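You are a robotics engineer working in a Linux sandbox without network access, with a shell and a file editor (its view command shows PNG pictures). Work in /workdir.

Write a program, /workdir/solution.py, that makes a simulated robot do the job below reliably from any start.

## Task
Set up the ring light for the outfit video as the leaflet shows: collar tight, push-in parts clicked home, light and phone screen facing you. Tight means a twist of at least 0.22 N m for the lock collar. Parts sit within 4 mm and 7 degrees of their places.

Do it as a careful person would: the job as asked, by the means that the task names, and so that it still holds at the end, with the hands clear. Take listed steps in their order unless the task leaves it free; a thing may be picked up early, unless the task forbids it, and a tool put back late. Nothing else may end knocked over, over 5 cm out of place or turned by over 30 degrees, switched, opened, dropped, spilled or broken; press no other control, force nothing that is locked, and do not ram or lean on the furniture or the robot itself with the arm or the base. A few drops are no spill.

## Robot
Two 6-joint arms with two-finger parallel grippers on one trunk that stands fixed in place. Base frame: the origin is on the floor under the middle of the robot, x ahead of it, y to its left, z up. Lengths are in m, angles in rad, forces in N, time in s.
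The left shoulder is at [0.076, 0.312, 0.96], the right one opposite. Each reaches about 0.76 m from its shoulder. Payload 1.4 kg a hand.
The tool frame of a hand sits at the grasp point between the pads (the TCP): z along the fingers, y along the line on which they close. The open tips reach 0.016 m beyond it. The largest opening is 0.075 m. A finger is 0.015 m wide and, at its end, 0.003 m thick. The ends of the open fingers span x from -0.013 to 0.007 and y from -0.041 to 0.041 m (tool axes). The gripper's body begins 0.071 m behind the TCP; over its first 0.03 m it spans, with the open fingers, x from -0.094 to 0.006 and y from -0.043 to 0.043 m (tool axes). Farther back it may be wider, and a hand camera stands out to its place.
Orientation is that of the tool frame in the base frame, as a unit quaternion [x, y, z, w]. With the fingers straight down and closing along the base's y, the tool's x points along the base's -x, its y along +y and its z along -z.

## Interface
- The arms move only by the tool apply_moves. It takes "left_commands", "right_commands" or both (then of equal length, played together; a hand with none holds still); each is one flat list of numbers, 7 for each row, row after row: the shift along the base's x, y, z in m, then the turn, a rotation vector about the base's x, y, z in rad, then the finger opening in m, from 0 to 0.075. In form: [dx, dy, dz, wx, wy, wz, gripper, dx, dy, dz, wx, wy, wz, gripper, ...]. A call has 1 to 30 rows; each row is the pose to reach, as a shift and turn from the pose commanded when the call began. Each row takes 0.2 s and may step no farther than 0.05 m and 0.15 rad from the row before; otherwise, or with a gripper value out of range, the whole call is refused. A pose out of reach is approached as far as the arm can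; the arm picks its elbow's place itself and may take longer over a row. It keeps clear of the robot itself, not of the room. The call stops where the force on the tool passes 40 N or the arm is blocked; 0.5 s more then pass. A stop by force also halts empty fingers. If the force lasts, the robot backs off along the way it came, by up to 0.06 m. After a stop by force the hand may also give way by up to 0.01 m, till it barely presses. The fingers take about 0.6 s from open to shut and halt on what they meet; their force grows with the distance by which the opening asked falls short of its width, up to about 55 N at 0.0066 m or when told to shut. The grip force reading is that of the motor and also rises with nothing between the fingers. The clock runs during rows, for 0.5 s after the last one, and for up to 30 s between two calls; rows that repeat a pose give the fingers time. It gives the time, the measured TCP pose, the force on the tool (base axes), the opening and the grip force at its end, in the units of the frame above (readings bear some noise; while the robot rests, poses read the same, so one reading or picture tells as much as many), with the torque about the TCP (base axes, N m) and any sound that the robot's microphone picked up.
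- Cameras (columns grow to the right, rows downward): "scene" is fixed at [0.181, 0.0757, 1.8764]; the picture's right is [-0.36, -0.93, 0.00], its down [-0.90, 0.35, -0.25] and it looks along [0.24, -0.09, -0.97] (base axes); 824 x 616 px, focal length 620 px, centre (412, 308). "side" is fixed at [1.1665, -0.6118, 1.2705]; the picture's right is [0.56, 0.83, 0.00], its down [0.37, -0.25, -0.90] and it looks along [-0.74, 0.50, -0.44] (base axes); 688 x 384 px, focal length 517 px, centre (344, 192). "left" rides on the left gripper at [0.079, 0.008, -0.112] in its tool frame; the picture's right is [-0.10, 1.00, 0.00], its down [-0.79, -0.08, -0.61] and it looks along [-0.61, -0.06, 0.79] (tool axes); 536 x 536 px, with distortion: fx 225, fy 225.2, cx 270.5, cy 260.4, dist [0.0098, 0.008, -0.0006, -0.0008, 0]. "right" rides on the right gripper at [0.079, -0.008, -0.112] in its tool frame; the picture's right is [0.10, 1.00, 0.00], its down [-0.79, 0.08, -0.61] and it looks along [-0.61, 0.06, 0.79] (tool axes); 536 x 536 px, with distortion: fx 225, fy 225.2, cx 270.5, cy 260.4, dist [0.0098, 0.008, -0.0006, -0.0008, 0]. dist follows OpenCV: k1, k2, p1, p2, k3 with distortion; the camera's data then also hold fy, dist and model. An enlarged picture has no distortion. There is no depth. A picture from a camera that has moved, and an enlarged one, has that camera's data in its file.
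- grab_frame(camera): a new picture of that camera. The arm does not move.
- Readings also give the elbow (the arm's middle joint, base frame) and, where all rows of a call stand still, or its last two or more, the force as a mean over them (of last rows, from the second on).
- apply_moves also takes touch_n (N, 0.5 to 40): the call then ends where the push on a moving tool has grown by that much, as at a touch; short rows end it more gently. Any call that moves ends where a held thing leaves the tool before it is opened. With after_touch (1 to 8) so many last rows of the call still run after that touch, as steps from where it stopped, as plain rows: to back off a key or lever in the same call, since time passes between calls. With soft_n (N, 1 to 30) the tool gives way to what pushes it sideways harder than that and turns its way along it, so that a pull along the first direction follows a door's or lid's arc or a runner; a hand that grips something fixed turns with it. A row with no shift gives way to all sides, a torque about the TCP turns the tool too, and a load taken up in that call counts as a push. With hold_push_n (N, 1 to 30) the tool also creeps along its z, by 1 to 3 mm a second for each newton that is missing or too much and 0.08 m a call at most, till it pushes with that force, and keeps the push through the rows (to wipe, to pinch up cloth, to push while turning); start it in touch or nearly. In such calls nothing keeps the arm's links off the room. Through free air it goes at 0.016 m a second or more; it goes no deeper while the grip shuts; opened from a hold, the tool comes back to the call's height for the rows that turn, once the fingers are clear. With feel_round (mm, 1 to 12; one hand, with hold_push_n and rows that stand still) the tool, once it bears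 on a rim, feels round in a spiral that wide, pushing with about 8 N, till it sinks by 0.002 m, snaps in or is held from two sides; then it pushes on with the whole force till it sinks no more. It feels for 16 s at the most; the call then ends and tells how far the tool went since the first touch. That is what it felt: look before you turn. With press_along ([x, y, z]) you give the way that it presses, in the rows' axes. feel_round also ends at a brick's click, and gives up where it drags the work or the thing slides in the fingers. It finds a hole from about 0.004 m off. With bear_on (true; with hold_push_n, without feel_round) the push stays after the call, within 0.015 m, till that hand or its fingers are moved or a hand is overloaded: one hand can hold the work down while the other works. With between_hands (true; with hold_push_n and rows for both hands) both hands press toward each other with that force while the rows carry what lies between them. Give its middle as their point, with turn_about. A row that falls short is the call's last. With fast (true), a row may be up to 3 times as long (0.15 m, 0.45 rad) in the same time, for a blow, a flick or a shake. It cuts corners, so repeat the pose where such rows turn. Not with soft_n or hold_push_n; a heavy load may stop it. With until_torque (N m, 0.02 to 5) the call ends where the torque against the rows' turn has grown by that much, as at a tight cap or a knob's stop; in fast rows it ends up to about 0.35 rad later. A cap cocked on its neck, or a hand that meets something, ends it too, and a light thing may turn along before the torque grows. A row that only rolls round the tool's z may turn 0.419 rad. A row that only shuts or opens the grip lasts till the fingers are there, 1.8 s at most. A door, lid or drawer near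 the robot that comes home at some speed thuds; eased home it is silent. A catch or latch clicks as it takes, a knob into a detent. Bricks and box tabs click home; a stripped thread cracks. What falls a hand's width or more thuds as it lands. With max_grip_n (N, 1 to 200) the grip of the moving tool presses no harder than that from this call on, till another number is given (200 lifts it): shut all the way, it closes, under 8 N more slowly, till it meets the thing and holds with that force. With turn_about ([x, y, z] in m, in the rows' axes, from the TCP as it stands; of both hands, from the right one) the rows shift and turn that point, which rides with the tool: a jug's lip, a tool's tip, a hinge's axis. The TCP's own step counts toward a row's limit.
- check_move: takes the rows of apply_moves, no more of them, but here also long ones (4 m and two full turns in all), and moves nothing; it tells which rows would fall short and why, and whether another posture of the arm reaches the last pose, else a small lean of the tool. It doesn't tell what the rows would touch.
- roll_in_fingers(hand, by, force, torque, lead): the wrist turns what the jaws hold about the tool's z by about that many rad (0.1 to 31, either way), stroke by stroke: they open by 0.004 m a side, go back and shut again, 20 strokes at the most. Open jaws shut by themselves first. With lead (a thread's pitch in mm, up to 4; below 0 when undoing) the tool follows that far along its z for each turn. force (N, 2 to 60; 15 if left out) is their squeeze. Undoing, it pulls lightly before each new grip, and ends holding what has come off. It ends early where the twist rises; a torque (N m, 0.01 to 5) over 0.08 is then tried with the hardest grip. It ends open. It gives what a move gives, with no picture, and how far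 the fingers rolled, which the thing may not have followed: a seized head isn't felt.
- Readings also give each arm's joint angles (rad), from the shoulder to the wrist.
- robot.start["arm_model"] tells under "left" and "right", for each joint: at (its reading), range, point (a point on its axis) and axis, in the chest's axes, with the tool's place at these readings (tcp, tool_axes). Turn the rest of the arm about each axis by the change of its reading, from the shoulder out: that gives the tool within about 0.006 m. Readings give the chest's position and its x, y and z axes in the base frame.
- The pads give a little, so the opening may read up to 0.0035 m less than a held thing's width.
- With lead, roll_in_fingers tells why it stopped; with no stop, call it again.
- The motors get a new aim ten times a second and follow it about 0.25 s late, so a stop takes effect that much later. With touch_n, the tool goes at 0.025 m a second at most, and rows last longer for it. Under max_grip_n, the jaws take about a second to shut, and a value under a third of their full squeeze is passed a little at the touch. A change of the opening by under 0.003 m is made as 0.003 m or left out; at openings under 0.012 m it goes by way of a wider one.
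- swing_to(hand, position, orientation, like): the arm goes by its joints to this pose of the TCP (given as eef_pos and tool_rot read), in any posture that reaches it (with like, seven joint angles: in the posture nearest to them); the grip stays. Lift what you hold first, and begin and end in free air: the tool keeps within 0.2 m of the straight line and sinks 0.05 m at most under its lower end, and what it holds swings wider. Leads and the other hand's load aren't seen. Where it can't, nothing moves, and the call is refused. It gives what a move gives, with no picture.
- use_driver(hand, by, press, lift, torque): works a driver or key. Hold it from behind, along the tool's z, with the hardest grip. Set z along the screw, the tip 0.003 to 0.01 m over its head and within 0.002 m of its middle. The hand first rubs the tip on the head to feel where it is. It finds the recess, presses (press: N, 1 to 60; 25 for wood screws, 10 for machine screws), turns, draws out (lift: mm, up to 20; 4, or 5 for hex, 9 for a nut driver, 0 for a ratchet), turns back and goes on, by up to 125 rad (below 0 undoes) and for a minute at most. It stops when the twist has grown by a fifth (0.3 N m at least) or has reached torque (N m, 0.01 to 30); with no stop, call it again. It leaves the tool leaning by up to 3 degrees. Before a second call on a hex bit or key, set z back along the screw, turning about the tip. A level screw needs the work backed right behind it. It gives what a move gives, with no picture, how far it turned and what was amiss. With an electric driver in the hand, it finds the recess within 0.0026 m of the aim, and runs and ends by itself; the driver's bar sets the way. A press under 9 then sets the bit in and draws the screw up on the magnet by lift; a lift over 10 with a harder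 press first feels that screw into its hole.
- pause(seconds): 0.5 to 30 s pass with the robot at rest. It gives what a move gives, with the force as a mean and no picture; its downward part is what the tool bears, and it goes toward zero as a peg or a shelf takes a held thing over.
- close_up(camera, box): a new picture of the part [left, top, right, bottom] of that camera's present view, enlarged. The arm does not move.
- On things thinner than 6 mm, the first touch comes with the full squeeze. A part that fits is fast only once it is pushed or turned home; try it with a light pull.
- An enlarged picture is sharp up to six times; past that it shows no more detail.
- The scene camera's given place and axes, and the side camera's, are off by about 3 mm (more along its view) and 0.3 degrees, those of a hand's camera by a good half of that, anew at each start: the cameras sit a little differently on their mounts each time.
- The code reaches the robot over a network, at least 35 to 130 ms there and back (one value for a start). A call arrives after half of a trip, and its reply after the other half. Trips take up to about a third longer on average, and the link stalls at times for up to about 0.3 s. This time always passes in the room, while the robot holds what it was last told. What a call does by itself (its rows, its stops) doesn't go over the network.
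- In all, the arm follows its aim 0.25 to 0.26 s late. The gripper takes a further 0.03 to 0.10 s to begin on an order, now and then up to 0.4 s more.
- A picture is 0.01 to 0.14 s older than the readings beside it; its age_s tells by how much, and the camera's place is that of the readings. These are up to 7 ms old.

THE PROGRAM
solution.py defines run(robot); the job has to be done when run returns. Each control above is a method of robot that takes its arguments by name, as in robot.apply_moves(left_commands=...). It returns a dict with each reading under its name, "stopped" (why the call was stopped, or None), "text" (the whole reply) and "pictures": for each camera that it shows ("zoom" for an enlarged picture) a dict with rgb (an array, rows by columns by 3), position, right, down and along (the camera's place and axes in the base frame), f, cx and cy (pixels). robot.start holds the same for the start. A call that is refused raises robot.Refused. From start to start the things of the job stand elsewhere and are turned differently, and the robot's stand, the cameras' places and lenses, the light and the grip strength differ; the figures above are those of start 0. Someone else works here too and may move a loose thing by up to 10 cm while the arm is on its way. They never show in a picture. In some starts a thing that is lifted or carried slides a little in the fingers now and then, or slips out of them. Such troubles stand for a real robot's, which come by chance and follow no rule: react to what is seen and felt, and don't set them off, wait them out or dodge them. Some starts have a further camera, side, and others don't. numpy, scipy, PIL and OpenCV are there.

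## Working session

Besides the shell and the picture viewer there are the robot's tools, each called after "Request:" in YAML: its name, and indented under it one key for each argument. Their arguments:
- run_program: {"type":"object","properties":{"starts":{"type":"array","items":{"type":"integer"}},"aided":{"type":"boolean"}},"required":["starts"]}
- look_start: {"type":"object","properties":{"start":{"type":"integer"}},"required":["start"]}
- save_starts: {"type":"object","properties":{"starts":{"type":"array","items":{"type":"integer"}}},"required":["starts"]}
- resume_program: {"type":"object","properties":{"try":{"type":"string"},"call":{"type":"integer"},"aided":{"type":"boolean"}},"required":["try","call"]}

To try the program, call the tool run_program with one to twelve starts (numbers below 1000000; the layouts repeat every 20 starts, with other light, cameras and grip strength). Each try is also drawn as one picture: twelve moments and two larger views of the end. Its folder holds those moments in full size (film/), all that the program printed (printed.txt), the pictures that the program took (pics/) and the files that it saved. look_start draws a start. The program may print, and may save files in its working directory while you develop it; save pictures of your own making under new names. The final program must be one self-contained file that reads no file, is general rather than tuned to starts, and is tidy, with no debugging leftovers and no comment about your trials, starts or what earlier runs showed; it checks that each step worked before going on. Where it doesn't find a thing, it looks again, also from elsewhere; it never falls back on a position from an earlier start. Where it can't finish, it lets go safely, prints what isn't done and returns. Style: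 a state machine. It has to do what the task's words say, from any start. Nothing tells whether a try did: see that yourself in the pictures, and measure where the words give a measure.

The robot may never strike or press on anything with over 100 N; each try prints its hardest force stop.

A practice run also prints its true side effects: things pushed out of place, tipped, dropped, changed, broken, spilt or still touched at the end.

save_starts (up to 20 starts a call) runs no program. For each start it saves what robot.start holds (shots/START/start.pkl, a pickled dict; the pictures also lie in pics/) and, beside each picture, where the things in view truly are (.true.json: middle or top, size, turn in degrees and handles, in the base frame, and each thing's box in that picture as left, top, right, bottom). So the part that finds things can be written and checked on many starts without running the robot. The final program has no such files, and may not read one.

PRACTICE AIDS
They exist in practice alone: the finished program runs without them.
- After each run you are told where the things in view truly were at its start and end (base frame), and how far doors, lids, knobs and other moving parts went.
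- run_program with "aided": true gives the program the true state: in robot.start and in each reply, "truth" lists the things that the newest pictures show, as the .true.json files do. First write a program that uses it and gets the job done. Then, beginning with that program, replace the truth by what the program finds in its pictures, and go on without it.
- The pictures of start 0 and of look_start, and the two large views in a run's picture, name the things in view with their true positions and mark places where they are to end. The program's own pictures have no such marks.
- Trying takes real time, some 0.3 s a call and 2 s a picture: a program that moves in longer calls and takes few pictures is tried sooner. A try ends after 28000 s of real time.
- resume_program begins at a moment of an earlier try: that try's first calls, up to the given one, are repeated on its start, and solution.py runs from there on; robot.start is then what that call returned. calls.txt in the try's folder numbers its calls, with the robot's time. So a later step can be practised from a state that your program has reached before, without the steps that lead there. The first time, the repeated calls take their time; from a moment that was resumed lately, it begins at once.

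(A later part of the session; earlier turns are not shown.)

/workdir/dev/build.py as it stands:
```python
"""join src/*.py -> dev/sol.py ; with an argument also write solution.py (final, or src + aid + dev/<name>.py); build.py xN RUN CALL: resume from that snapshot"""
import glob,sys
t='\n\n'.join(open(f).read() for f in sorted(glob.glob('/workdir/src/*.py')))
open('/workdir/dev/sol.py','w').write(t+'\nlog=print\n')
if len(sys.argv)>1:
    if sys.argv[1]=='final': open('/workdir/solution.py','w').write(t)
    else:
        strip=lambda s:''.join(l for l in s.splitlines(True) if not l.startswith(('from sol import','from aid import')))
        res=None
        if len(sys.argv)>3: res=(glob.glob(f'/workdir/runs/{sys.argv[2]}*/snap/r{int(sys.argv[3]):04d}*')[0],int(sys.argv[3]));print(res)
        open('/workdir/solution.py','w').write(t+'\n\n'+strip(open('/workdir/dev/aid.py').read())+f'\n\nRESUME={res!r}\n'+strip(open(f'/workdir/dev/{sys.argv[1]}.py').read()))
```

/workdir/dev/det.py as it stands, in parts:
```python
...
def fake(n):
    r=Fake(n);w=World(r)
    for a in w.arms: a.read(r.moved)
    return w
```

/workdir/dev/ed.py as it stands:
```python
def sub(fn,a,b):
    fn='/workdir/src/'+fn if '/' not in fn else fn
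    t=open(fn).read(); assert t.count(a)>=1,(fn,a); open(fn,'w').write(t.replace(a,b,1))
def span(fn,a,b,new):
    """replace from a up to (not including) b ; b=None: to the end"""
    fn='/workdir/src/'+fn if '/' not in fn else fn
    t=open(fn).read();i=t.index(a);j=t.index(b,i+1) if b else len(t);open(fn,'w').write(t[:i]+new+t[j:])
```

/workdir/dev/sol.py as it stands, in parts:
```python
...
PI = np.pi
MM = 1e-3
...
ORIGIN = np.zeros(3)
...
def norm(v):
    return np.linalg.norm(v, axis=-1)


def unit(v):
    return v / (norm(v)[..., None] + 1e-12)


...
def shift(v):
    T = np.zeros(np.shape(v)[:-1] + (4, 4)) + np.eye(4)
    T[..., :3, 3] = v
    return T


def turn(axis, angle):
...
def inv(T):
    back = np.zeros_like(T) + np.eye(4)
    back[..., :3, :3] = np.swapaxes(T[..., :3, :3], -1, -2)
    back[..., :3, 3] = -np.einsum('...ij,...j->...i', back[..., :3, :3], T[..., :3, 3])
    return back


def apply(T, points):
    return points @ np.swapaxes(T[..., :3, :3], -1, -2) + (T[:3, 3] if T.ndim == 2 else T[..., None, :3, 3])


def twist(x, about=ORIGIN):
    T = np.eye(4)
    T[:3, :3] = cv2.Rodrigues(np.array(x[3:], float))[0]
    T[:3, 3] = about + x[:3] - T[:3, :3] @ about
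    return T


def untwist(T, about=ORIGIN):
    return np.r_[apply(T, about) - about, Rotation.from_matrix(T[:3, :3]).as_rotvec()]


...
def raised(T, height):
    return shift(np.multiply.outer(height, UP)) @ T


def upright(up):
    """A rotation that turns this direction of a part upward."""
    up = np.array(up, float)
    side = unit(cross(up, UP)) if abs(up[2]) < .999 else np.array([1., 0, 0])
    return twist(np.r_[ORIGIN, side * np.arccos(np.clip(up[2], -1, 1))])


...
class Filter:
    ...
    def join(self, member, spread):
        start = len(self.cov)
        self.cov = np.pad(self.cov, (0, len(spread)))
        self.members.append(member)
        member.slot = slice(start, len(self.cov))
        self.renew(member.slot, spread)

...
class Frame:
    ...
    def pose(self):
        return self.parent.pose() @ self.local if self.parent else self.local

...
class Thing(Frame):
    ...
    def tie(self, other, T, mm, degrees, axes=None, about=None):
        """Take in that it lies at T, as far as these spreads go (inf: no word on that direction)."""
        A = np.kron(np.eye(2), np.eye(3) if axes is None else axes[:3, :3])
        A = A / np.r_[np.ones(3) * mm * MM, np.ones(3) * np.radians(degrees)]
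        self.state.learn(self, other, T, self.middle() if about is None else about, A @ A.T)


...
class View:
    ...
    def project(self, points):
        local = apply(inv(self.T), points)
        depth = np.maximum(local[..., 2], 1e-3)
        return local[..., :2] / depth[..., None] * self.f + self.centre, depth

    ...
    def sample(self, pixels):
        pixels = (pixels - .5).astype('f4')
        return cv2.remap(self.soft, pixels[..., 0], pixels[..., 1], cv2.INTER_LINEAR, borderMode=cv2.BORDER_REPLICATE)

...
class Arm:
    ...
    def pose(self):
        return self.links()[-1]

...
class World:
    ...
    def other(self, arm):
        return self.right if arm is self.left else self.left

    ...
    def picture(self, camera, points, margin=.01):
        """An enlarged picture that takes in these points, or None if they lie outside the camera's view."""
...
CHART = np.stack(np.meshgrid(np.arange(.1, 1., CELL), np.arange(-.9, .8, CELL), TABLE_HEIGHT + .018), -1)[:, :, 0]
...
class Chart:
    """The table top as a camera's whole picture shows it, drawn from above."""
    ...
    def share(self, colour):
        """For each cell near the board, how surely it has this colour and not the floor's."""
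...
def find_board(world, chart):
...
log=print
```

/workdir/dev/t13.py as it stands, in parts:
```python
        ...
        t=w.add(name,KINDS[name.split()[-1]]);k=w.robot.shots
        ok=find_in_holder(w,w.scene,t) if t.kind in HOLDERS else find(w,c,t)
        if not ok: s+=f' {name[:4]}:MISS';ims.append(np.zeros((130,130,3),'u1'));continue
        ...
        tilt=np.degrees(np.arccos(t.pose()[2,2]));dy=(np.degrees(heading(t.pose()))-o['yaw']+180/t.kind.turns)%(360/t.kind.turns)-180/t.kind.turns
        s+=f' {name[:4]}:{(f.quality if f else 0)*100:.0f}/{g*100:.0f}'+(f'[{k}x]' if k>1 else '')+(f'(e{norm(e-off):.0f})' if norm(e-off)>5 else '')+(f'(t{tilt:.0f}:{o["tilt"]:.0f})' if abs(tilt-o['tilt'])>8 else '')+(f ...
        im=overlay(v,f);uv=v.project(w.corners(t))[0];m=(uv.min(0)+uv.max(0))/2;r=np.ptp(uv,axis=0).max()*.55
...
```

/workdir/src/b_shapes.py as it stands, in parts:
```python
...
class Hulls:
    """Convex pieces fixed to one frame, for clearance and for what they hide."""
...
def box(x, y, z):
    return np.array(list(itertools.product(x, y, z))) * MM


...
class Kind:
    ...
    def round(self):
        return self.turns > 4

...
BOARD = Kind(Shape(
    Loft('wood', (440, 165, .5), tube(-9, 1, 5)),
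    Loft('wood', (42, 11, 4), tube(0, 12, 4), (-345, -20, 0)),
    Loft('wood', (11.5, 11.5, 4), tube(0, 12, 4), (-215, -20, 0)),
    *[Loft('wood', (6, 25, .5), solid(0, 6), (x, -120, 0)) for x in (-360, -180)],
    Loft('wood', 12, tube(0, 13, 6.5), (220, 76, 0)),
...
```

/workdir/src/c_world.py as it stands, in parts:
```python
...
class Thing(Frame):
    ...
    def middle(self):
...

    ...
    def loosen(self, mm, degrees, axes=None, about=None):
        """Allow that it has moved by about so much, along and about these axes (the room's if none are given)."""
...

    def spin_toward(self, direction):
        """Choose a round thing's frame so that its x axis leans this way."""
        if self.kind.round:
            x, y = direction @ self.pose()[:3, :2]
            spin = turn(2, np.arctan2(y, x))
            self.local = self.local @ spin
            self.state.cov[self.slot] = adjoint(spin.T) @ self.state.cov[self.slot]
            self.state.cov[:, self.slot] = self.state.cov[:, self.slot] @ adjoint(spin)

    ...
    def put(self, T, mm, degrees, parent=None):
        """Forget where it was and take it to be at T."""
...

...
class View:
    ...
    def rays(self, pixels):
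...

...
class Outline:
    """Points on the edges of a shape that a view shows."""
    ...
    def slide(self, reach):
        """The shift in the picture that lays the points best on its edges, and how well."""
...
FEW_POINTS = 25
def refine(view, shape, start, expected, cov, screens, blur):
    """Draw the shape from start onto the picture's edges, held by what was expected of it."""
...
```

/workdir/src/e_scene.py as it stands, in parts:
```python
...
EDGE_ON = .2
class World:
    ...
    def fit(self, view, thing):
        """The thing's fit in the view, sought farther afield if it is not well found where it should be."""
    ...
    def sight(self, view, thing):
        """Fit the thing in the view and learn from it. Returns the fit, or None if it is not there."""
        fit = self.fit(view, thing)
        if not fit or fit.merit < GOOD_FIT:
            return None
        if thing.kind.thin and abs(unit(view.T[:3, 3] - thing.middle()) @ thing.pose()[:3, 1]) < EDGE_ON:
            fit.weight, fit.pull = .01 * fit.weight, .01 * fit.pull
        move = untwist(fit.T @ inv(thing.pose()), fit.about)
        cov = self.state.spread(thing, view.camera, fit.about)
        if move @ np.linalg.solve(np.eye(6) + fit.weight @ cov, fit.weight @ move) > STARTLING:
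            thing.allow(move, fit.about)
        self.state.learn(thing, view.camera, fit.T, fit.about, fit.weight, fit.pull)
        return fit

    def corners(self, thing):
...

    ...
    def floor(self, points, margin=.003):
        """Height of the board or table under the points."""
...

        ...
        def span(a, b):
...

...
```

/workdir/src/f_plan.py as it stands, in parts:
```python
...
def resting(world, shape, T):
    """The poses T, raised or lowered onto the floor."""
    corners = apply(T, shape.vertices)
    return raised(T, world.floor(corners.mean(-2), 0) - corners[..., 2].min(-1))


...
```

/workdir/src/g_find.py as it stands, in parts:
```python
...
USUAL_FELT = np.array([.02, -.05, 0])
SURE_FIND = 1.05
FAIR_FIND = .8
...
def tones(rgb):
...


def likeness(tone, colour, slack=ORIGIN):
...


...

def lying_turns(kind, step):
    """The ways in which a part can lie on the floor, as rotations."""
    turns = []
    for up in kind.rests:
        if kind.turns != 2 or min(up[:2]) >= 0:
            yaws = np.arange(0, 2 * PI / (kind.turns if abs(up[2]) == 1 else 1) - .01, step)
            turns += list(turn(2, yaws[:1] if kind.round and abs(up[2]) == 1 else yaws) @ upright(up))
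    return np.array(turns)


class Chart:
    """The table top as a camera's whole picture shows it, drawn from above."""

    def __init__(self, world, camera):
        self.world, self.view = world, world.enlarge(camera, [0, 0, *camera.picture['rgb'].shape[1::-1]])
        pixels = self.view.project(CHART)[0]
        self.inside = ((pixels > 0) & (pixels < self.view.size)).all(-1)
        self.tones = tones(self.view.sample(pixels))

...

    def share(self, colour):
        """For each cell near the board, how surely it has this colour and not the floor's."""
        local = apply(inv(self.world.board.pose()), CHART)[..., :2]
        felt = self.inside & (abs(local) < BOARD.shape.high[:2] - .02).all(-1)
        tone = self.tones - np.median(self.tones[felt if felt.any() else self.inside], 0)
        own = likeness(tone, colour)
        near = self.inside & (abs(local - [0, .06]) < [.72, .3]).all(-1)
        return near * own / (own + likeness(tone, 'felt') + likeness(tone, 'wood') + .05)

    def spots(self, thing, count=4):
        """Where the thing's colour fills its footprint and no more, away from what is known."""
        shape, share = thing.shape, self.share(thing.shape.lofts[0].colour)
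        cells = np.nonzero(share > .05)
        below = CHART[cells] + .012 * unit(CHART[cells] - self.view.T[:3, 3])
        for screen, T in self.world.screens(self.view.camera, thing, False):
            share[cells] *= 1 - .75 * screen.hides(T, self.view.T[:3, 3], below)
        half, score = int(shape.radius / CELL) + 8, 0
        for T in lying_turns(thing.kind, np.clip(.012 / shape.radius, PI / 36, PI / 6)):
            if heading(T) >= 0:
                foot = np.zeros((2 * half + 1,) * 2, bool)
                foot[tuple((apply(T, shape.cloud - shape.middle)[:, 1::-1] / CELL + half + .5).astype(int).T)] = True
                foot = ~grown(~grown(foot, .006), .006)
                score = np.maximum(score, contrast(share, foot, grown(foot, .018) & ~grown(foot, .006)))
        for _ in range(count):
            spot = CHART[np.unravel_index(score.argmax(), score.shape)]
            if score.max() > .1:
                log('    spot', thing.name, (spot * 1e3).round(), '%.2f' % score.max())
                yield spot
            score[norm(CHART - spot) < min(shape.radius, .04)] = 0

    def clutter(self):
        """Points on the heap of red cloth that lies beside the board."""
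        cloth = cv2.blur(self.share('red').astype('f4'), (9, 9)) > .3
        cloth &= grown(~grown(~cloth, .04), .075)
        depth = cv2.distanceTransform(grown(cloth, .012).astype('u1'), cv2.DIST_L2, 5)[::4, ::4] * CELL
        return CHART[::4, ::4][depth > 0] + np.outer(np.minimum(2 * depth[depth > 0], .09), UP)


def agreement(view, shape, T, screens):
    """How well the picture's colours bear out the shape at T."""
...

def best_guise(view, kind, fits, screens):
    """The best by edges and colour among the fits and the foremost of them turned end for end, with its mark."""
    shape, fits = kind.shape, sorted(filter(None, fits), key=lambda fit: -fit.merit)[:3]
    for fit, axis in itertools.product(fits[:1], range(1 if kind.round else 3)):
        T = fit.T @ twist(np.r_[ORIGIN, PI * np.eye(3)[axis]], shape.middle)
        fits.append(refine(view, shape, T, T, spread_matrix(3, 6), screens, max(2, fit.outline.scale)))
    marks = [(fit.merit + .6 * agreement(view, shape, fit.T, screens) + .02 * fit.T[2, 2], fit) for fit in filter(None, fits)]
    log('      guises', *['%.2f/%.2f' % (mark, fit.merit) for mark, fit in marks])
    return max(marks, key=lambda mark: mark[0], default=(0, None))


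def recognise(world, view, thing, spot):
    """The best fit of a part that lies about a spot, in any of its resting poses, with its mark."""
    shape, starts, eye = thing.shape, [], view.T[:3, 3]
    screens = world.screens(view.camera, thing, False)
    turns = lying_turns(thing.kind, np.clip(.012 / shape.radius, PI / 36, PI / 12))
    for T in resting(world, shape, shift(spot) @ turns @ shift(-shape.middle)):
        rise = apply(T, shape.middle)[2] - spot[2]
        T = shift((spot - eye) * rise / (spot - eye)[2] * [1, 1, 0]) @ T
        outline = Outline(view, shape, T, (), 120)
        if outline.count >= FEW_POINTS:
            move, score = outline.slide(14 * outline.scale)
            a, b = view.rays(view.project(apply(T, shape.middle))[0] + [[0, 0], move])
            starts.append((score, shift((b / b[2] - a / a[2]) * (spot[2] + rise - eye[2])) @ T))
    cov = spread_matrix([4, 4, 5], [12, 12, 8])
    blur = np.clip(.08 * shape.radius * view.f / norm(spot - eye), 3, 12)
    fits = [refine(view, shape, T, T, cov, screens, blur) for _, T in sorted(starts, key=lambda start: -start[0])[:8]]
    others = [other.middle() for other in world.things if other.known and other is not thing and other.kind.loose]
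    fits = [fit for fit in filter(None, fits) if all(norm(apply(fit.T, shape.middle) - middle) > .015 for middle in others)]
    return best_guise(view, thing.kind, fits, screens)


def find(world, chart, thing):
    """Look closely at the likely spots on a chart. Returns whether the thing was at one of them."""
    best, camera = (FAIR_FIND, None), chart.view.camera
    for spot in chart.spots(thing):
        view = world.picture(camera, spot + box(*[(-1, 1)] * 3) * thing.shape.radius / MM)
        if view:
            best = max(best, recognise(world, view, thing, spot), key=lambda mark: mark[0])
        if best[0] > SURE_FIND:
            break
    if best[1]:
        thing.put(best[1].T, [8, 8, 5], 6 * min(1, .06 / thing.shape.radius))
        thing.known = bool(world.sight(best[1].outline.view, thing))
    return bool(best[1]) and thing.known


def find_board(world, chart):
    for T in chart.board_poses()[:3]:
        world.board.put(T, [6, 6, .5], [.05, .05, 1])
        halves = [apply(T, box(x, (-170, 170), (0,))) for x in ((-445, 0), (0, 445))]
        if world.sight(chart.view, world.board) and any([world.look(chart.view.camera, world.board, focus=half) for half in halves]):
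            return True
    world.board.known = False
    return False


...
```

```bash
cd /workdir/dev; export OMP_NUM_THREADS=1; cat > t14.py <<'E'
from det import *
import aid,sol
aid.log=sol.log=lambda *a:None
ims=[]
for n in (20,26,31,34):
    w=fake(n);c=Chart(w,w.scene);find_board(w,c)
    im=(c.view.sample(c.view.project(CHART)[0])-25).clip(0,255)
    row=[im]+[np.dstack([c.share(k) for k in ks])*255 for ks in (('copper','grey','black'),('wood','felt','white'))]
    ims.append(np.hstack([np.flip(np.swapaxes(r,0,1),(0,1))[60:270] for r in row]).astype('u1'))
cv2.imwrite('../v/a.jpg',np.vstack(ims)[:,:,::-1])
E
python t14.py; python t13.py -v -b 26 2>&1 | grep -v 'scene '
```

```text
    spot base [ 550. -150.  738.] 0.82
      guises 1.17/0.65 1.16/0.64 1.15/0.63 0.78/0.30 0.76/0.29 0.71/0.26
    spot crossbar [ 286. -279.  738.] 0.81
      guises 0.87/0.50 0.70/0.38 0.82/0.34 0.65/0.22 0.63/0.17 0.90/0.50
    spot crossbar [ 286. -339.  738.] 0.80
      guises 0.88/0.49 0.84/0.46 0.80/0.31 0.65/0.19 0.62/0.18 0.86/0.48
    spot crossbar [ 286. -237.  738.] 0.80
      guises 0.80/0.42 0.81/0.33 0.81/0.33 0.69/0.24 0.63/0.20 0.77/0.43
    spot crossbar [ 286. -186.  738.] 0.80
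      guises 0.79/0.43 0.76/0.43 0.71/0.42 0.65/0.22 0.68/0.23 0.80/0.43
    spot battery [ 574. -336.  738.] 0.90
      guises 1.11/0.60 1.09/0.59 0.94/0.51 0.90/0.46 0.89/0.46 1.11/0.61
    spot second battery [ 430. -543.  738.] 0.87
      guises 1.23/0.70 1.22/0.70 1.09/0.62 1.11/0.64 1.11/0.64 1.23/0.71
    spot remote [ 502. -432.  738.] 0.87
      guises 1.12/0.72 1.11/0.70 1.11/0.68 1.10/0.64 1.06/0.62 1.21/0.76
    spot collar [ 442. -372.  738.] 0.84
      guises 0.91/0.49 0.86/0.49 0.37/0.11 0.87/0.49
    spot collar [ 376. -288.  738.] 0.67
      guises 0.37/0.20 0.37/0.20 0.35/0.19 0.37/0.20
    spot collar [424.  18. 738.] 0.52
      guises 0.42/0.23 0.42/0.23 0.41/0.21 0.42/0.22
    spot collar [505. 309. 738.] 0.40
      guises 0.62/0.19 0.61/0.18 0.62/0.17 0.63/0.21
    spot knob [ 376. -288.  738.] 0.84
      guises 0.93/0.60 0.72/0.43 0.58/0.28 0.76/0.47
    spot knob [424.  18. 738.] 0.58
      guises 0.80/0.52 0.80/0.51 0.79/0.51 0.73/0.43
    spot knob [505. 306. 738.] 0.41
      guises 0.79/0.35 0.65/0.20 0.63/0.18 0.69/0.25
    spot knob [421. 321. 738.] 0.39
      guises 0.62/0.15 0.60/0.14 0.61/0.14 0.60/0.13
    spot windshield [ 571. -426.  738.] 0.89
      guises 1.10/0.63 1.08/0.62 0.98/0.51 0.86/0.40
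    spot microphone [385. 258. 738.] 0.76
      guises 0.75/0.22 0.75/0.21 0.75/0.20 0.65/0.18
    spot microphone [412.  75. 738.] 0.70
      guises 0.68/0.15 0.66/0.13 0.68/0.12 0.64/0.10
    spot microphone [ 283. -369.  738.] 0.70
      guises 0.71/0.15 0.68/0.14 0.68/0.14 0.70/0.14
    spot microphone [ 286. -288.  738.] 0.69
      guises 0.68/0.14 0.68/0.13 0.70/0.15
26  base:71/85 ring:68/90 phon:54/66 crad:64/88 cros:48/66[4x](e443)(t92:0)(y172) batt:64/82(e11)(t12:0) seco:71/84(e10) remo:75/79(t180:0)(y-180) coll:50/66[4x](e9) knob:60/52[4x] wind:70/78(e5)(t77:90) micr:MISS cpu24
```

View /workdir/v/a.jpg

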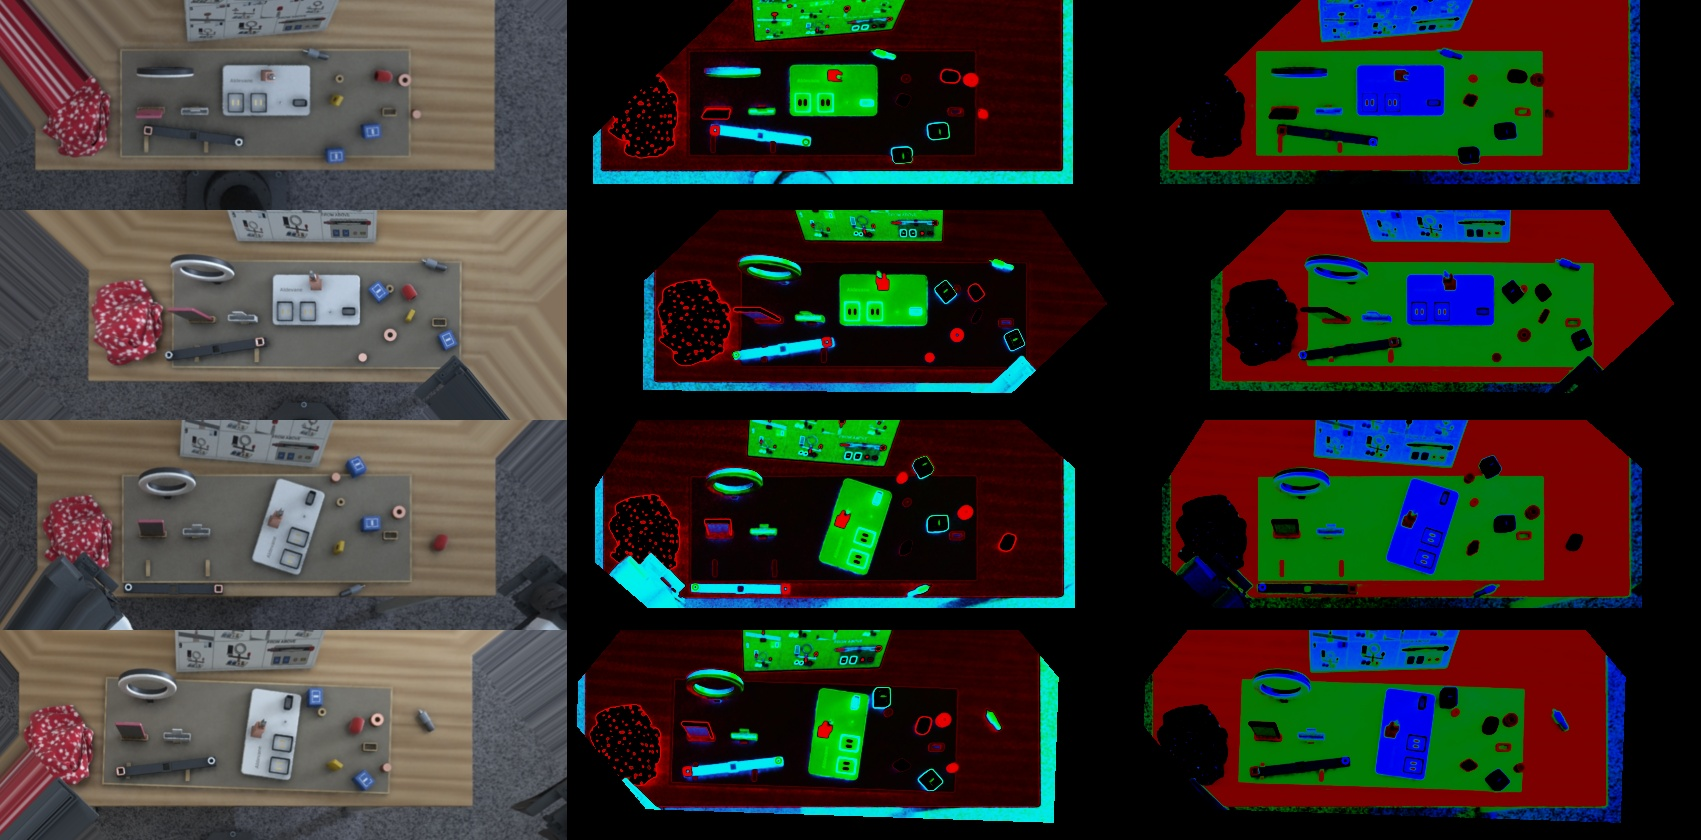

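```bash
cd /workdir/dev; python - <<'E'
from ed import *
f='g_find.py'
span(f,"    def share(self","    def spots(",'''    def share(self, colour):
        """For each cell, how surely it has this colour and not the floor's."""
        felt = self.inside & (abs(apply(inv(self.world.board.pose()), CHART)[..., :2]) < BOARD.shape.high[:2] - .02).all(-1)
        tone = self.tones - np.median(self.tones[felt if felt.any() else self.inside], 0)
        own = likeness(tone, colour)
        return self.inside * own / (own + likeness(tone, 'felt') + likeness(tone, 'wood') + .05)

    @cached_property
    def table(self):
        """The cells that lie within the outline of the wooden top."""
        local = apply(inv(self.world.board.pose()), CHART)[..., :2]
        wood = (cv2.blur(self.share('wood'), (3, 3)) > .7) & (abs(local - [0, .06]) < [.75, .31]).all(-1)
        cells = np.argwhere(wood | (abs(local) < BOARD.shape.high[:2] + .03).all(-1))[:, ::-1].astype('i4')
        return cv2.fillConvexPoly(np.zeros(wood.shape, 'u1'), cv2.convexHull(cells), 1)

''')
sub(f,"self.share(thing.shape.lofts[0].colour)","self.share(thing.shape.lofts[0].colour) * self.table")
sub(f,"self.share('red').astype('f4')","self.share('red') * self.table")
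sub(f,"+ .02 * fit.T[2, 2]","+ .06 * fit.T[2, 2]")
sub(f,"SURE_FIND = 1.05","SURE_FIND = 1.")
sub(f,'''        thing.known = bool(world.sight(best[1].outline.view, thing))
''','''        thing.known = bool(world.sight(best[1].outline.view, thing))
        thing.tie(world.board, resting(world, thing.shape, thing.pose()), [np.inf, np.inf, 2.5], np.inf)
''')
sub('f_plan.py','''    corners = apply(T, shape.vertices)
    return raised(T, world.floor(corners.mean(-2), 0) - corners[..., 2].min(-1))''','''    points = apply(T, shape.cloud)
    return raised(T, (world.floor(points, 0) - points[..., 2]).max(-1))''')
f='e_scene.py'
span(f,"        if thing.kind.thin and abs(","        move = untwist(",'''        way = fit.about - view.T[:3, 3]
        blur = np.r_[way * (.1 + .3 / fit.outline.scale) * MM / (2 * thing.shape.radius), ORIGIN]
        discount = np.linalg.inv(np.eye(6) + fit.weight @ np.outer(blur, blur))
        if thing.kind.thin and abs(unit(way) @ thing.pose()[:3, 1]) < EDGE_ON:
            discount *= .01
        fit.weight, fit.pull = discount @ fit.weight, discount @ fit.pull
''')
sub('t13.py'.join(['./','']),"f'(e{norm(e-off):.0f})'","f'(e{(e-off).round().astype(int).tolist()})'.replace(' ','')")
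E
python build.py; export OMP_NUM_THREADS=1; (python t13.py $(seq 20 29) > /tmp/a.txt 2>&1 & python t13.py -b $(seq 30 39) > /tmp/b.txt 2>&1; wait); cat /tmp/a.txt /tmp/b.txt
```

```text
20  base:72/82 ring:52/89 phon:60/72 crad:70/89 cros:65/84 batt:70/75 seco:71/74 remo:63/79(y-180) coll:54/84 knob:65/69(e[1,2,9]) wind:59/78 micr:55/87 cpu15
21  base:73/92 ring:68/84 phon:57/57 crad:63/88 cros:61/83 batt:MISS seco:MISS remo:MISS coll:61/91 knob:69/92 wind:76/78 micr:55/83 cpu14
22  base:70/90 ring:67/88 phon:58/59 crad:63/92 cros:61/89 batt:69/81 seco:69/87 remo:76/85(t180:0)(y-180) coll:60/60[4x](t151:28) knob:MISS wind:71/80 micr:73/62[3x](e[-39,590,10]) cpu16
23  base:69/85 ring:55/89 phon:60/74 crad:69/89 cros:64/86(e[-3,-1,-6]) batt:68/78 seco:65/68 remo:74/80(t180:0) coll:54/83[2x] knob:71/84 wind:68/79 micr:64/87 cpu16
24  base:72/86 ring:59/90 phon:57/79 crad:64/93 cros:55/84(t17:2) batt:71/77 seco:69/72 remo:67/87 coll:64/82 knob:75/63 wind:70/80 micr:65/88 cpu16
25  base:72/83 ring:56/87 phon:64/70 crad:67/89 cros:68/74(e[3,-5,0])(t177:0)(y-180) batt:74/83 seco:73/83 remo:80/75(t180:0) coll:62/55[4x](t9:0) knob:66/74 wind:71/78 micr:66/81 cpu16
26  base:70/85 ring:68/90 phon:54/66 crad:64/88 cros:69/82(e[3,-1,-6])(t170:0)(y180) batt:60/80(t13:0) seco:71/84 remo:76/79(t180:0)(y-180) coll:49/66[4x] knob:60/52[4x] wind:70/78(t77:90) micr:57/87[2x] cpu18
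27  base:74/88 ring:69/86 phon:54/63 crad:68/90 cros:69/88 batt:72/83 seco:71/83 remo:47/75[4x](e[7,-7,-11])(t89:54)(y-108) coll:61/89 knob:69/75 wind:74/80 micr:59/80 cpu17
28  base:69/88 ring:68/88 phon:55/62 crad:64/91 cros:67/86(e[4,5,-6]) batt:69/81 seco:51/75[4x](e[-1,17,15])(t87:0) remo:59/89 coll:50/82 knob:66/66 wind:70/77 micr:63/88 cpu16
29  base:73/90 ring:56/91 phon:61/72 crad:69/92 cros:56/88[3x](t10:0) batt:69/80 seco:70/79 remo:63/82(y-180) coll:54/88(t14:0) knob:66/86 wind:MISS micr:52/85 cpu18
30  base:76/75 ring:61/83 phon:62/70 crad:69/77 cros:69/75 batt:70/62 seco:77/75 remo:66/85 coll:59/72 knob:68/69 wind:64/74 micr:68/80 cpu15
31  base:70/87 ring:67/89 phon:46/68 crad:66/91 cros:65/84 batt:67/76 seco:68/75 remo:63/78(y179) coll:57/89 knob:70/90 wind:70/28[3x](e[52,854,9]) micr:62/84 cpu16
32  base:70/83 ring:56/90 phon:61/75 crad:65/91 cros:58/85(t12:0) batt:70/76 seco:72/77 remo:63/80(y-180) coll:51/79 knob:61/78 wind:60/80 micr:55/82 cpu15
33  base:72/91 ring:57/85 phon:61/73 crad:67/89 cros:59/90(e[-2,-1,-5])(t15:0) batt:70/81 seco:73/84 remo:64/82 coll:63/89[2x] knob:68/89 wind:64/79 micr:64/85 cpu17
34  base:73/91 ring:69/84 phon:53/64 crad:65/92 cros:68/90 batt:69/79 seco:72/78 remo:66/86 coll:62/88 knob:71/90 wind:69/80 micr:69/59[3x](e[76,861,10]) cpu16
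35  base:73/90 ring:55/88 phon:59/83 crad:57/96 cros:64/89 batt:74/84 seco:71/82(e[0,5,2]) remo:70/85 coll:71/68[2x] knob:71/84 wind:77/78 micr:69/89 cpu15
36  base:74/93 ring:59/90 phon:61/80 crad:66/93 cros:66/92(e[-3,3,3]) batt:71/83 seco:72/82 remo:77/88(t179:0)(y-180) coll:61/88(e[1,7,0]) knob:66/88 wind:59/79(e[0,5,-1]) micr:59/87 cpu16
37  base:73/90 ring:71/89 phon:49/67 crad:69/92 cros:70/89(e[3,0,-6]) batt:64/79(t11:0) seco:71/80(e[-4,-3,2]) remo:65/81(y179) coll:73/57[2x] knob:77/72 wind:71/81(t78:90) micr:65/84 cpu15
38  base:70/91 ring:68/84 phon:49/61 crad:65/91 cros:62/90 batt:68/81 seco:69/82 remo:MISS coll:61/89 knob:64/74 wind:68/80 micr:57/88 cpu16
39  base:72/90 ring:70/87 phon:56/68 crad:63/93 cros:58/66[4x](e[-2,3,8])(t10:0)(y179) batt:70/79(e[-5,-2,2]) seco:74/76 remo:67/80(e[-5,-1,0])(y179) coll:MISS knob:70/78 wind:71/79 micr:60/86 cpu21
```

```bash
cd /workdir/dev; python - <<'E'
from ed import *
f='g_find.py'
sub(f,"(3, 3)) > .7)","(3, 3)) > .35)")
span(f,"def lying_turns(","class Chart",'''def lying_turns(kind, ups, step):
    """The rotations of a part that lies with one of these directions upward."""
    turns = []
    for up in ups:
        yaws = np.arange(0, 2 * PI / (kind.turns if abs(up[2]) == 1 else 1) - .01, step)
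        if kind.turns != 2 or (up[0], up[1]) >= (0, 0):
            turns += list(turn(2, yaws[:1] if kind.round and abs(up[2]) == 1 else yaws) @ upright(up))
    return np.array(turns)


def leaning_ups(kind):
    """Directions that may be upward in a part that leans on something."""
    ups = [(1, 0, z) for z in (-2, -.5, .5, 2)] if kind.round else itertools.product((-1, 0, 1), repeat=3)
    return [unit(np.array(up)) for up in ups if np.count_nonzero(up) > 1]


''')
sub(f,"lying_turns(thing.kind, np.clip(.012 / shape.radius, PI / 36, PI / 6))","lying_turns(thing.kind, thing.kind.rests, np.clip(.012 / shape.radius, PI / 36, PI / 6))")
span(f,"def best_guise(","def find_board(",'''def best_guise(view, kind, fits, screens):
    """The fit that explains most edges and colours, among these and the foremost turned end for end, with its mark."""
    shape, fits = kind.shape, list(filter(None, fits))
    if not fits:
        return 0, None
    length = np.median([fit.outline.count * fit.outline.step for fit in fits])

    def evidence(fit):
        return (fit.merit - .35) * fit.outline.count * fit.outline.step / length + .05 * fit.T[2, 2] ** 3

    fits = sorted(fits, key=evidence)[-4:]
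    for fit, axis in itertools.product(fits[-1:], range(1 if kind.round else 3)):
        T = fit.T @ twist(np.r_[ORIGIN, PI * np.eye(3)[axis]], shape.middle)
        fits.append(refine(view, shape, T, T, shape.spread(3), screens, max(2, 2 * fit.outline.scale)))
    marks = [(.6 * agreement(view, shape, fit.T, screens), fit) for fit in filter(None, fits)]
    log('      guises', *['%.2f/%.2f/%.2f/%.0f' % (mark, fit.merit, evidence(fit), np.degrees(np.arccos(fit.T[2, 2]))) for mark, fit in marks])
    colour, fit = max(marks, key=lambda mark: mark[0] + evidence(mark[1]))
    return colour + fit.merit - .6 * max(0, .8 - fit.outline.count / fit.outline.unscreened), fit


def recognise(world, view, thing, spot, ups):
    """The best fit of a part that lies about a spot with one of these directions upward, and its mark."""
    shape, starts, eye = thing.shape, [], view.T[:3, 3]
    screens = world.screens(view.camera, thing, False)
    turns = lying_turns(thing.kind, ups, np.clip(.012 / shape.radius, PI / 36, PI / 12))
    for T in resting(world, shape, shift(spot) @ turns @ shift(-shape.middle)):
        rise = apply(T, shape.middle)[2] - spot[2]
        T = shift((spot - eye) * rise / (spot - eye)[2] * [1, 1, 0]) @ T
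        outline = Outline(view, shape, T, (), 120)
        if outline.count >= FEW_POINTS:
            move, score = outline.slide(14 * outline.scale)
            a, b = view.rays(view.project(apply(T, shape.middle))[0] + [[0, 0], move])
            starts.append((score, shift((b / b[2] - a / a[2]) * (spot[2] + rise - eye[2])) @ T))
    blur = np.clip(.08 * shape.radius * view.f / norm(spot - eye), 3, 12)
    fits = [refine(view, shape, T, T, shape.spread(5, T), screens, blur) for _, T in sorted(starts, key=lambda start: -start[0])[:10]]
    others = [other.middle() for other in world.things if other.known and other is not thing and other.kind.loose]
    fits = [fit for fit in filter(None, fits) if all(norm(apply(fit.T, shape.middle) - middle) > .015 for middle in others)]
    return best_guise(view, thing.kind, fits, screens)


def find(world, camera, thing, spots):
    """Look closely at each spot. Returns whether the thing was at one of them."""
    best, views = (FAIR_FIND, None), []
    for spot in spots:
        view = world.picture(camera, spot + box(*[(-1, 1)] * 3) * thing.shape.radius / MM)
        if view:
            views.append((recognise(world, view, thing, spot, thing.kind.rests), view, spot))
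            best = max(best, views[-1][0], key=lambda mark: mark[0])
        if best[0] > SURE_FIND:
            break
    for _, view, spot in views[:2 * (best[0] <= SURE_FIND and thing.shape.radius < .1)]:
        best = max(best, recognise(world, view, thing, spot, leaning_ups(thing.kind)), key=lambda mark: mark[0])
    thing.known = bool(best[1])
    if thing.known:
        thing.put(best[1].T, 5, 0)
        thing.jolt(5)
        thing.known = bool(world.sight(best[1].outline.view, thing))
        thing.tie(world.board, resting(world, thing.shape, thing.pose()), [np.inf, np.inf, 2.5], np.inf)
    return thing.known


''')
sub(f,"shape.spread(3), screens","shape.spread(3, T), screens")
sub('b_shapes.py','''    @cached_property
    def hulls(self):
        return Hulls(*[loft''','''    def sway(self, mm):
        """The angles about its own axes that move its surface by so much."""
        half = (self.high - self.low) / 2
        return np.minimum(mm * MM / np.sqrt(half @ half - half ** 2), .25)

    def spread(self, mm, T):
        """Covariance of a twist about its middle, when it lies at T, that moves its surface by so much."""
        A = np.kron(np.eye(2), T[:3, :3]) * np.r_[[mm * MM] * 3, self.sway(mm)]
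        return A @ A.T

    @cached_property
    def hulls(self):
        return Hulls(*[loft''')
sub('c_world.py','''    def spin_toward(''','''    def jolt(self, mm):
        """Allow that any point of it has moved by about so much."""
        self.loosen(mm, np.degrees(self.shape.sway(mm)), self.pose())

    def spin_toward(''')
sub('./t13.py',"find(w,c,t)","find(w,w.scene,t,c.spots(t))")
E
python build.py; export OMP_NUM_THREADS=1; (python t13.py $(seq 20 29) > /tmp/a.txt 2>&1 & python t13.py -b $(seq 30 39) > /tmp/b.txt 2>&1; wait); cat /tmp/a.txt /tmp/b.txt | sed 's/ring.*crad:[0-9\/]*//'
```

```text
20  base:72/82  cros:65/84 batt:70/75 seco:71/74 remo:65/75 coll:54/84 knob:65/69(e[1,3,10]) wind:60/78 micr:54/87 cpu17
21  base:73/92  cros:66/85 batt:MISS seco:MISS remo:68/79(y-180) coll:61/91 knob:69/92 wind:76/78 micr:56/83 cpu20
22  base:70/90  cros:61/89 batt:69/81 seco:69/87 remo:66/80 coll:61/60[4x] knob:MISS wind:71/80 micr:50/83[4x] cpu21
23  base:69/85  cros:64/86(e[-3,-1,-6]) batt:67/77 seco:65/68 remo:63/77 coll:54/83[2x] knob:72/84 wind:68/79 micr:64/87 cpu16
24  base:72/86  cros:50/84(t20:2) batt:71/77 seco:69/72 remo:67/87 coll:64/82 knob:76/63 wind:70/80 micr:65/88 cpu16
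25  base:72/83  cros:67/82 batt:74/83 seco:72/83 remo:64/68 coll:62/55[4x](t9:0) knob:66/74 wind:71/78 micr:66/81 cpu19
26  base:70/85  cros:64/82(e[3,3,-5]) batt:60/80(t13:0) seco:71/84 remo:64/73 coll:54/63[4x](t11:0) knob:44/74[4x](e[134,598,-2])(t62:0) wind:70/78(t77:90) micr:56/87 cpu23
27  base:74/89  cros:69/88 batt:72/83 seco:71/83 remo:72/74[4x] coll:60/89 knob:69/75 wind:74/80 micr:59/80 cpu21
28  base:69/88  cros:68/83(e[1,0,-6])(t179:0) batt:69/81 seco:72/77(e[-3,5,1]) remo:59/89 coll:52/81[4x](t12:0) knob:66/66 wind:71/77 micr:62/88 cpu19
29  base:73/90  cros:42/84[4x](e[-74,78,-14])(t164:0)(y-180) batt:69/80 seco:70/79 remo:65/72 coll:54/88(t15:0) knob:67/86 wind:62/80 micr:51/85 cpu21
30  base:76/75  cros:70/75 batt:70/62 seco:77/75 remo:66/85 coll:58/72 knob:69/69 wind:64/74 micr:68/80 cpu16
31  base:70/87  cros:66/84 batt:67/76 seco:68/75 remo:64/74 coll:56/89 knob:70/90 wind:62/79 micr:62/84 cpu17
32  base:70/83  cros:56/85(t15:0) batt:70/76 seco:72/77 remo:64/74 coll:50/76[4x](t17:0) knob:61/78 wind:60/80 micr:55/82 cpu19
33  base:72/91  cros:59/90(t15:0) batt:70/81 seco:73/84 remo:64/82 coll:64/89[2x] knob:68/89 wind:67/79 micr:64/85 cpu17
34  base:73/91  cros:67/90(e[2,0,-5]) batt:69/79 seco:72/78 remo:66/86 coll:62/89 knob:71/90 wind:69/80 micr:60/74 cpu15
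35  base:73/90  cros:64/89 batt:74/84 seco:71/82(e[0,5,2]) remo:70/85 coll:70/68[2x] knob:71/84 wind:77/78 micr:69/89 cpu16
36  base:74/93  cros:67/92(e[-3,3,3]) batt:70/83 seco:72/82 remo:65/88 coll:61/88(e[1,7,0]) knob:65/88 wind:64/80(e[1,7,4])(t69:89) micr:59/87 cpu17
37  base:73/90  cros:69/89(e[3,0,-6]) batt:64/79(t11:0) seco:71/80(e[-3,-3,2]) remo:66/77 coll:73/57[2x] knob:77/72 wind:69/81 micr:65/84 cpu17
38  base:70/91  cros:63/89 batt:68/81 seco:69/82 remo:66/73 coll:60/89 knob:64/74 wind:69/80 micr:57/88 cpu18
39  base:72/90  cros:71/88 batt:70/79(e[-4,-3,1]) seco:74/76 remo:67/71(e[-5,-2,0]) coll:64/69[2x](e[-6,-2,1]) knob:70/78 wind:71/79 micr:60/86 cpu17
```

```bash
cd /workdir/dev; export OMP_NUM_THREADS=1; python t13.py -v -b 26 29 2>&1 | grep -v 'scene ' | grep -A1 -E 'knob|collar|cross'
```

```text
    spot crossbar [400. 147. 738.] 0.66
      guises 0.49/0.65/0.27/170 0.38/0.59/0.36/9 0.50/0.62/0.40/6 0.50/0.64/0.42/6 0.49/0.66/0.28/170 0.49/0.65/0.27/170 0.38/0.60/0.37/9
--
    spot collar [ 442. -372.  738.] 0.84
      guises 0.26/0.11/-0.24/89 0.25/0.12/-0.23/90 0.38/0.47/0.12/169 0.38/0.47/0.22/10 0.38/0.54/0.20/169
    spot collar [ 376. -288.  738.] 0.67
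      guises 0.24/0.09/-0.19/86 0.16/0.20/-0.15/87 0.17/0.20/-0.15/85 0.17/0.20/-0.15/95 0.17/0.20/-0.15/85
    spot collar [463. 513. 738.] 0.42
      guises 0.24/0.13/-0.21/82 0.04/0.14/-0.21/89 0.04/0.14/-0.21/91 0.25/0.15/-0.19/98 0.25/0.17/-0.18/81
    spot collar [415. 321. 738.] 0.40
      guises 0.35/0.12/-0.23/92 0.46/0.11/-0.23/84 0.44/0.18/-0.17/92 0.44/0.18/-0.17/88 0.44/0.18/-0.16/92
--
    spot knob [ 376. -288.  738.] 0.84
      guises 0.30/0.28/-0.07/89 0.30/0.28/-0.07/87 0.30/0.44/0.06/168 0.27/0.51/0.25/14 0.27/0.30/-0.09/159
    spot knob [505. 306. 738.] 0.41
      guises 0.45/0.20/-0.15/95 0.45/0.20/-0.15/98 0.42/0.15/-0.14/8 0.43/0.35/-0.00/90 0.44/0.18/-0.17/90
    spot knob [418. 321. 738.] 0.39
      guises 0.47/0.13/-0.21/88 0.19/0.17/-0.19/84 0.46/0.15/-0.19/94 0.47/0.15/-0.17/93 0.47/0.14/-0.22/89
    spot knob [457. 513. 738.] 0.39
      guises 0.14/0.18/-0.17/95 0.27/0.22/-0.13/95 0.28/0.22/-0.13/98 0.06/0.22/-0.09/99 0.06/0.14/-0.22/81
--
26  base:70/85 ring:68/90 phon:54/66 crad:64/88 cros:64/82(e[3,3,-5]) batt:60/80(t13:0) seco:71/84 remo:64/73 coll:54/63[4x](t11:0) knob:44/74[4x](e[134,598,-2])(t62:0) wind:70/78(t77:90) micr:56/87 cpu23
    spot base [553.  60. 738.] 0.86
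--
    spot crossbar [310. 357. 738.] 0.65
      guises 0.10/0.36/0.01/91 0.50/0.42/0.03/165 0.50/0.43/0.05/165 0.42/0.37/0.08/15 0.50/0.44/0.06/165 0.50/0.44/0.06/165 0.43/0.39/0.10/15
    spot crossbar [310. 306. 738.] 0.63
      guises 0.06/0.33/-0.02/98 0.50/0.42/0.04/165 0.50/0.42/0.04/165 0.43/0.36/0.06/15 0.50/0.43/0.05/165 0.51/0.43/0.05/165 0.43/0.26/-0.09/22
    spot crossbar [310. 399. 738.] 0.63
      guises 0.50/0.44/0.05/165 0.43/0.39/0.10/15 0.37/0.54/0.19/105 0.37/0.55/0.20/105 0.11/0.38/0.03/77 0.10/0.39/0.04/78 0.37/0.55/0.20/105
    spot crossbar [310. 264. 738.] 0.61
      guises 0.50/0.41/0.03/165 0.50/0.42/0.03/165 0.42/0.37/0.07/14 0.10/0.46/0.12/91 0.37/0.52/0.18/105 0.36/0.51/0.17/105 0.10/0.37/0.01/87
--
    spot collar [ 583. -147.  738.] 0.84
      guises 0.43/0.16/-0.19/91 0.44/0.13/-0.15/95 0.53/0.50/0.15/179 0.53/0.49/0.25/1 0.53/0.50/0.15/179
    spot knob [ 484. -333.  738.] 0.83
      guises 0.50/0.40/0.06/109 0.50/0.43/0.08/70 0.51/0.50/0.11/173 0.51/0.65/0.36/0 0.51/0.52/0.14/174
--
29  base:73/90 ring:56/91 phon:61/72 crad:69/92 cros:42/84[4x](e[-74,78,-14])(t164:0)(y-180) batt:69/80 seco:70/79 remo:65/72 coll:54/88(t15:0) knob:67/86 wind:62/80 micr:51/85 cpu22
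```

View /workdir/v/a.jpg

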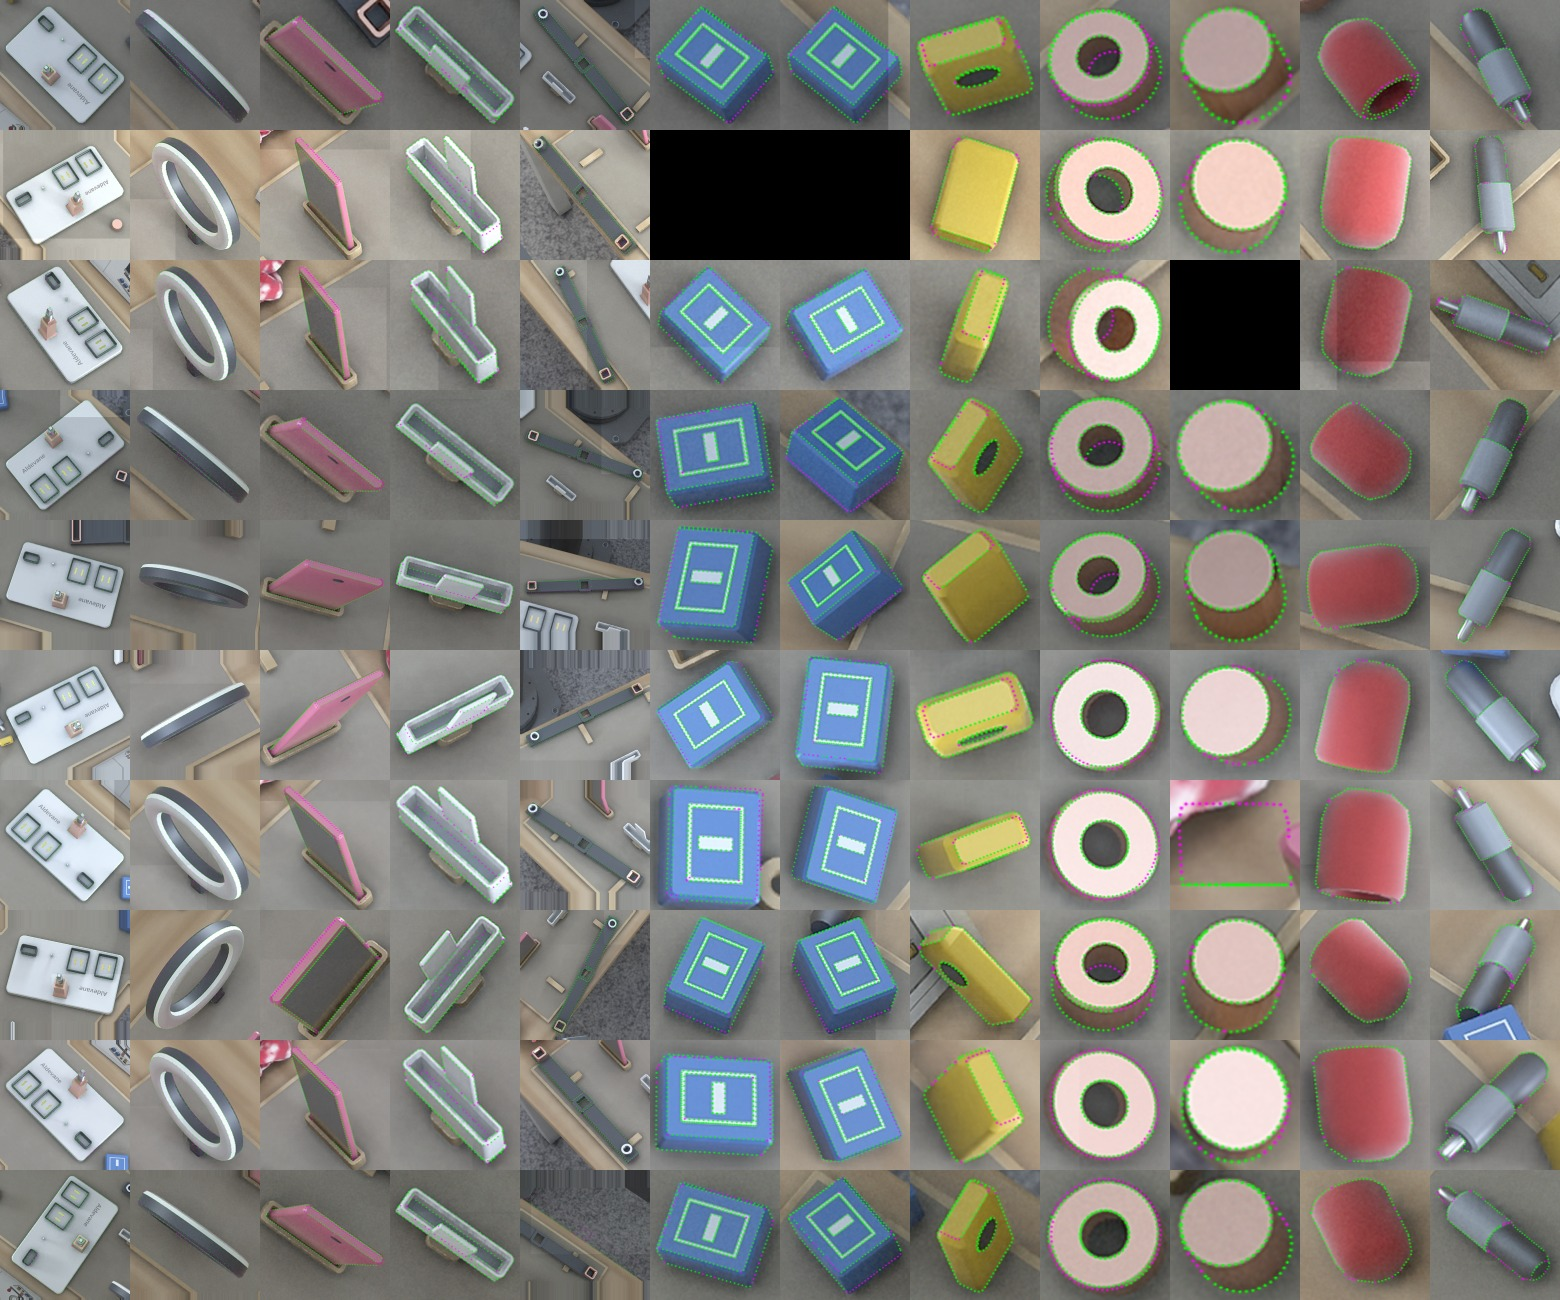

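```bash
cd /workdir/dev; export OMP_NUM_THREADS=1; sed -i 's/(20,26,31,34)/(29,24,35,39)/; s/c.share(k) for/c.share(k)*(.4+.6*c.table) for/' t14.py; python t14.py
```

```text
(no output)
```

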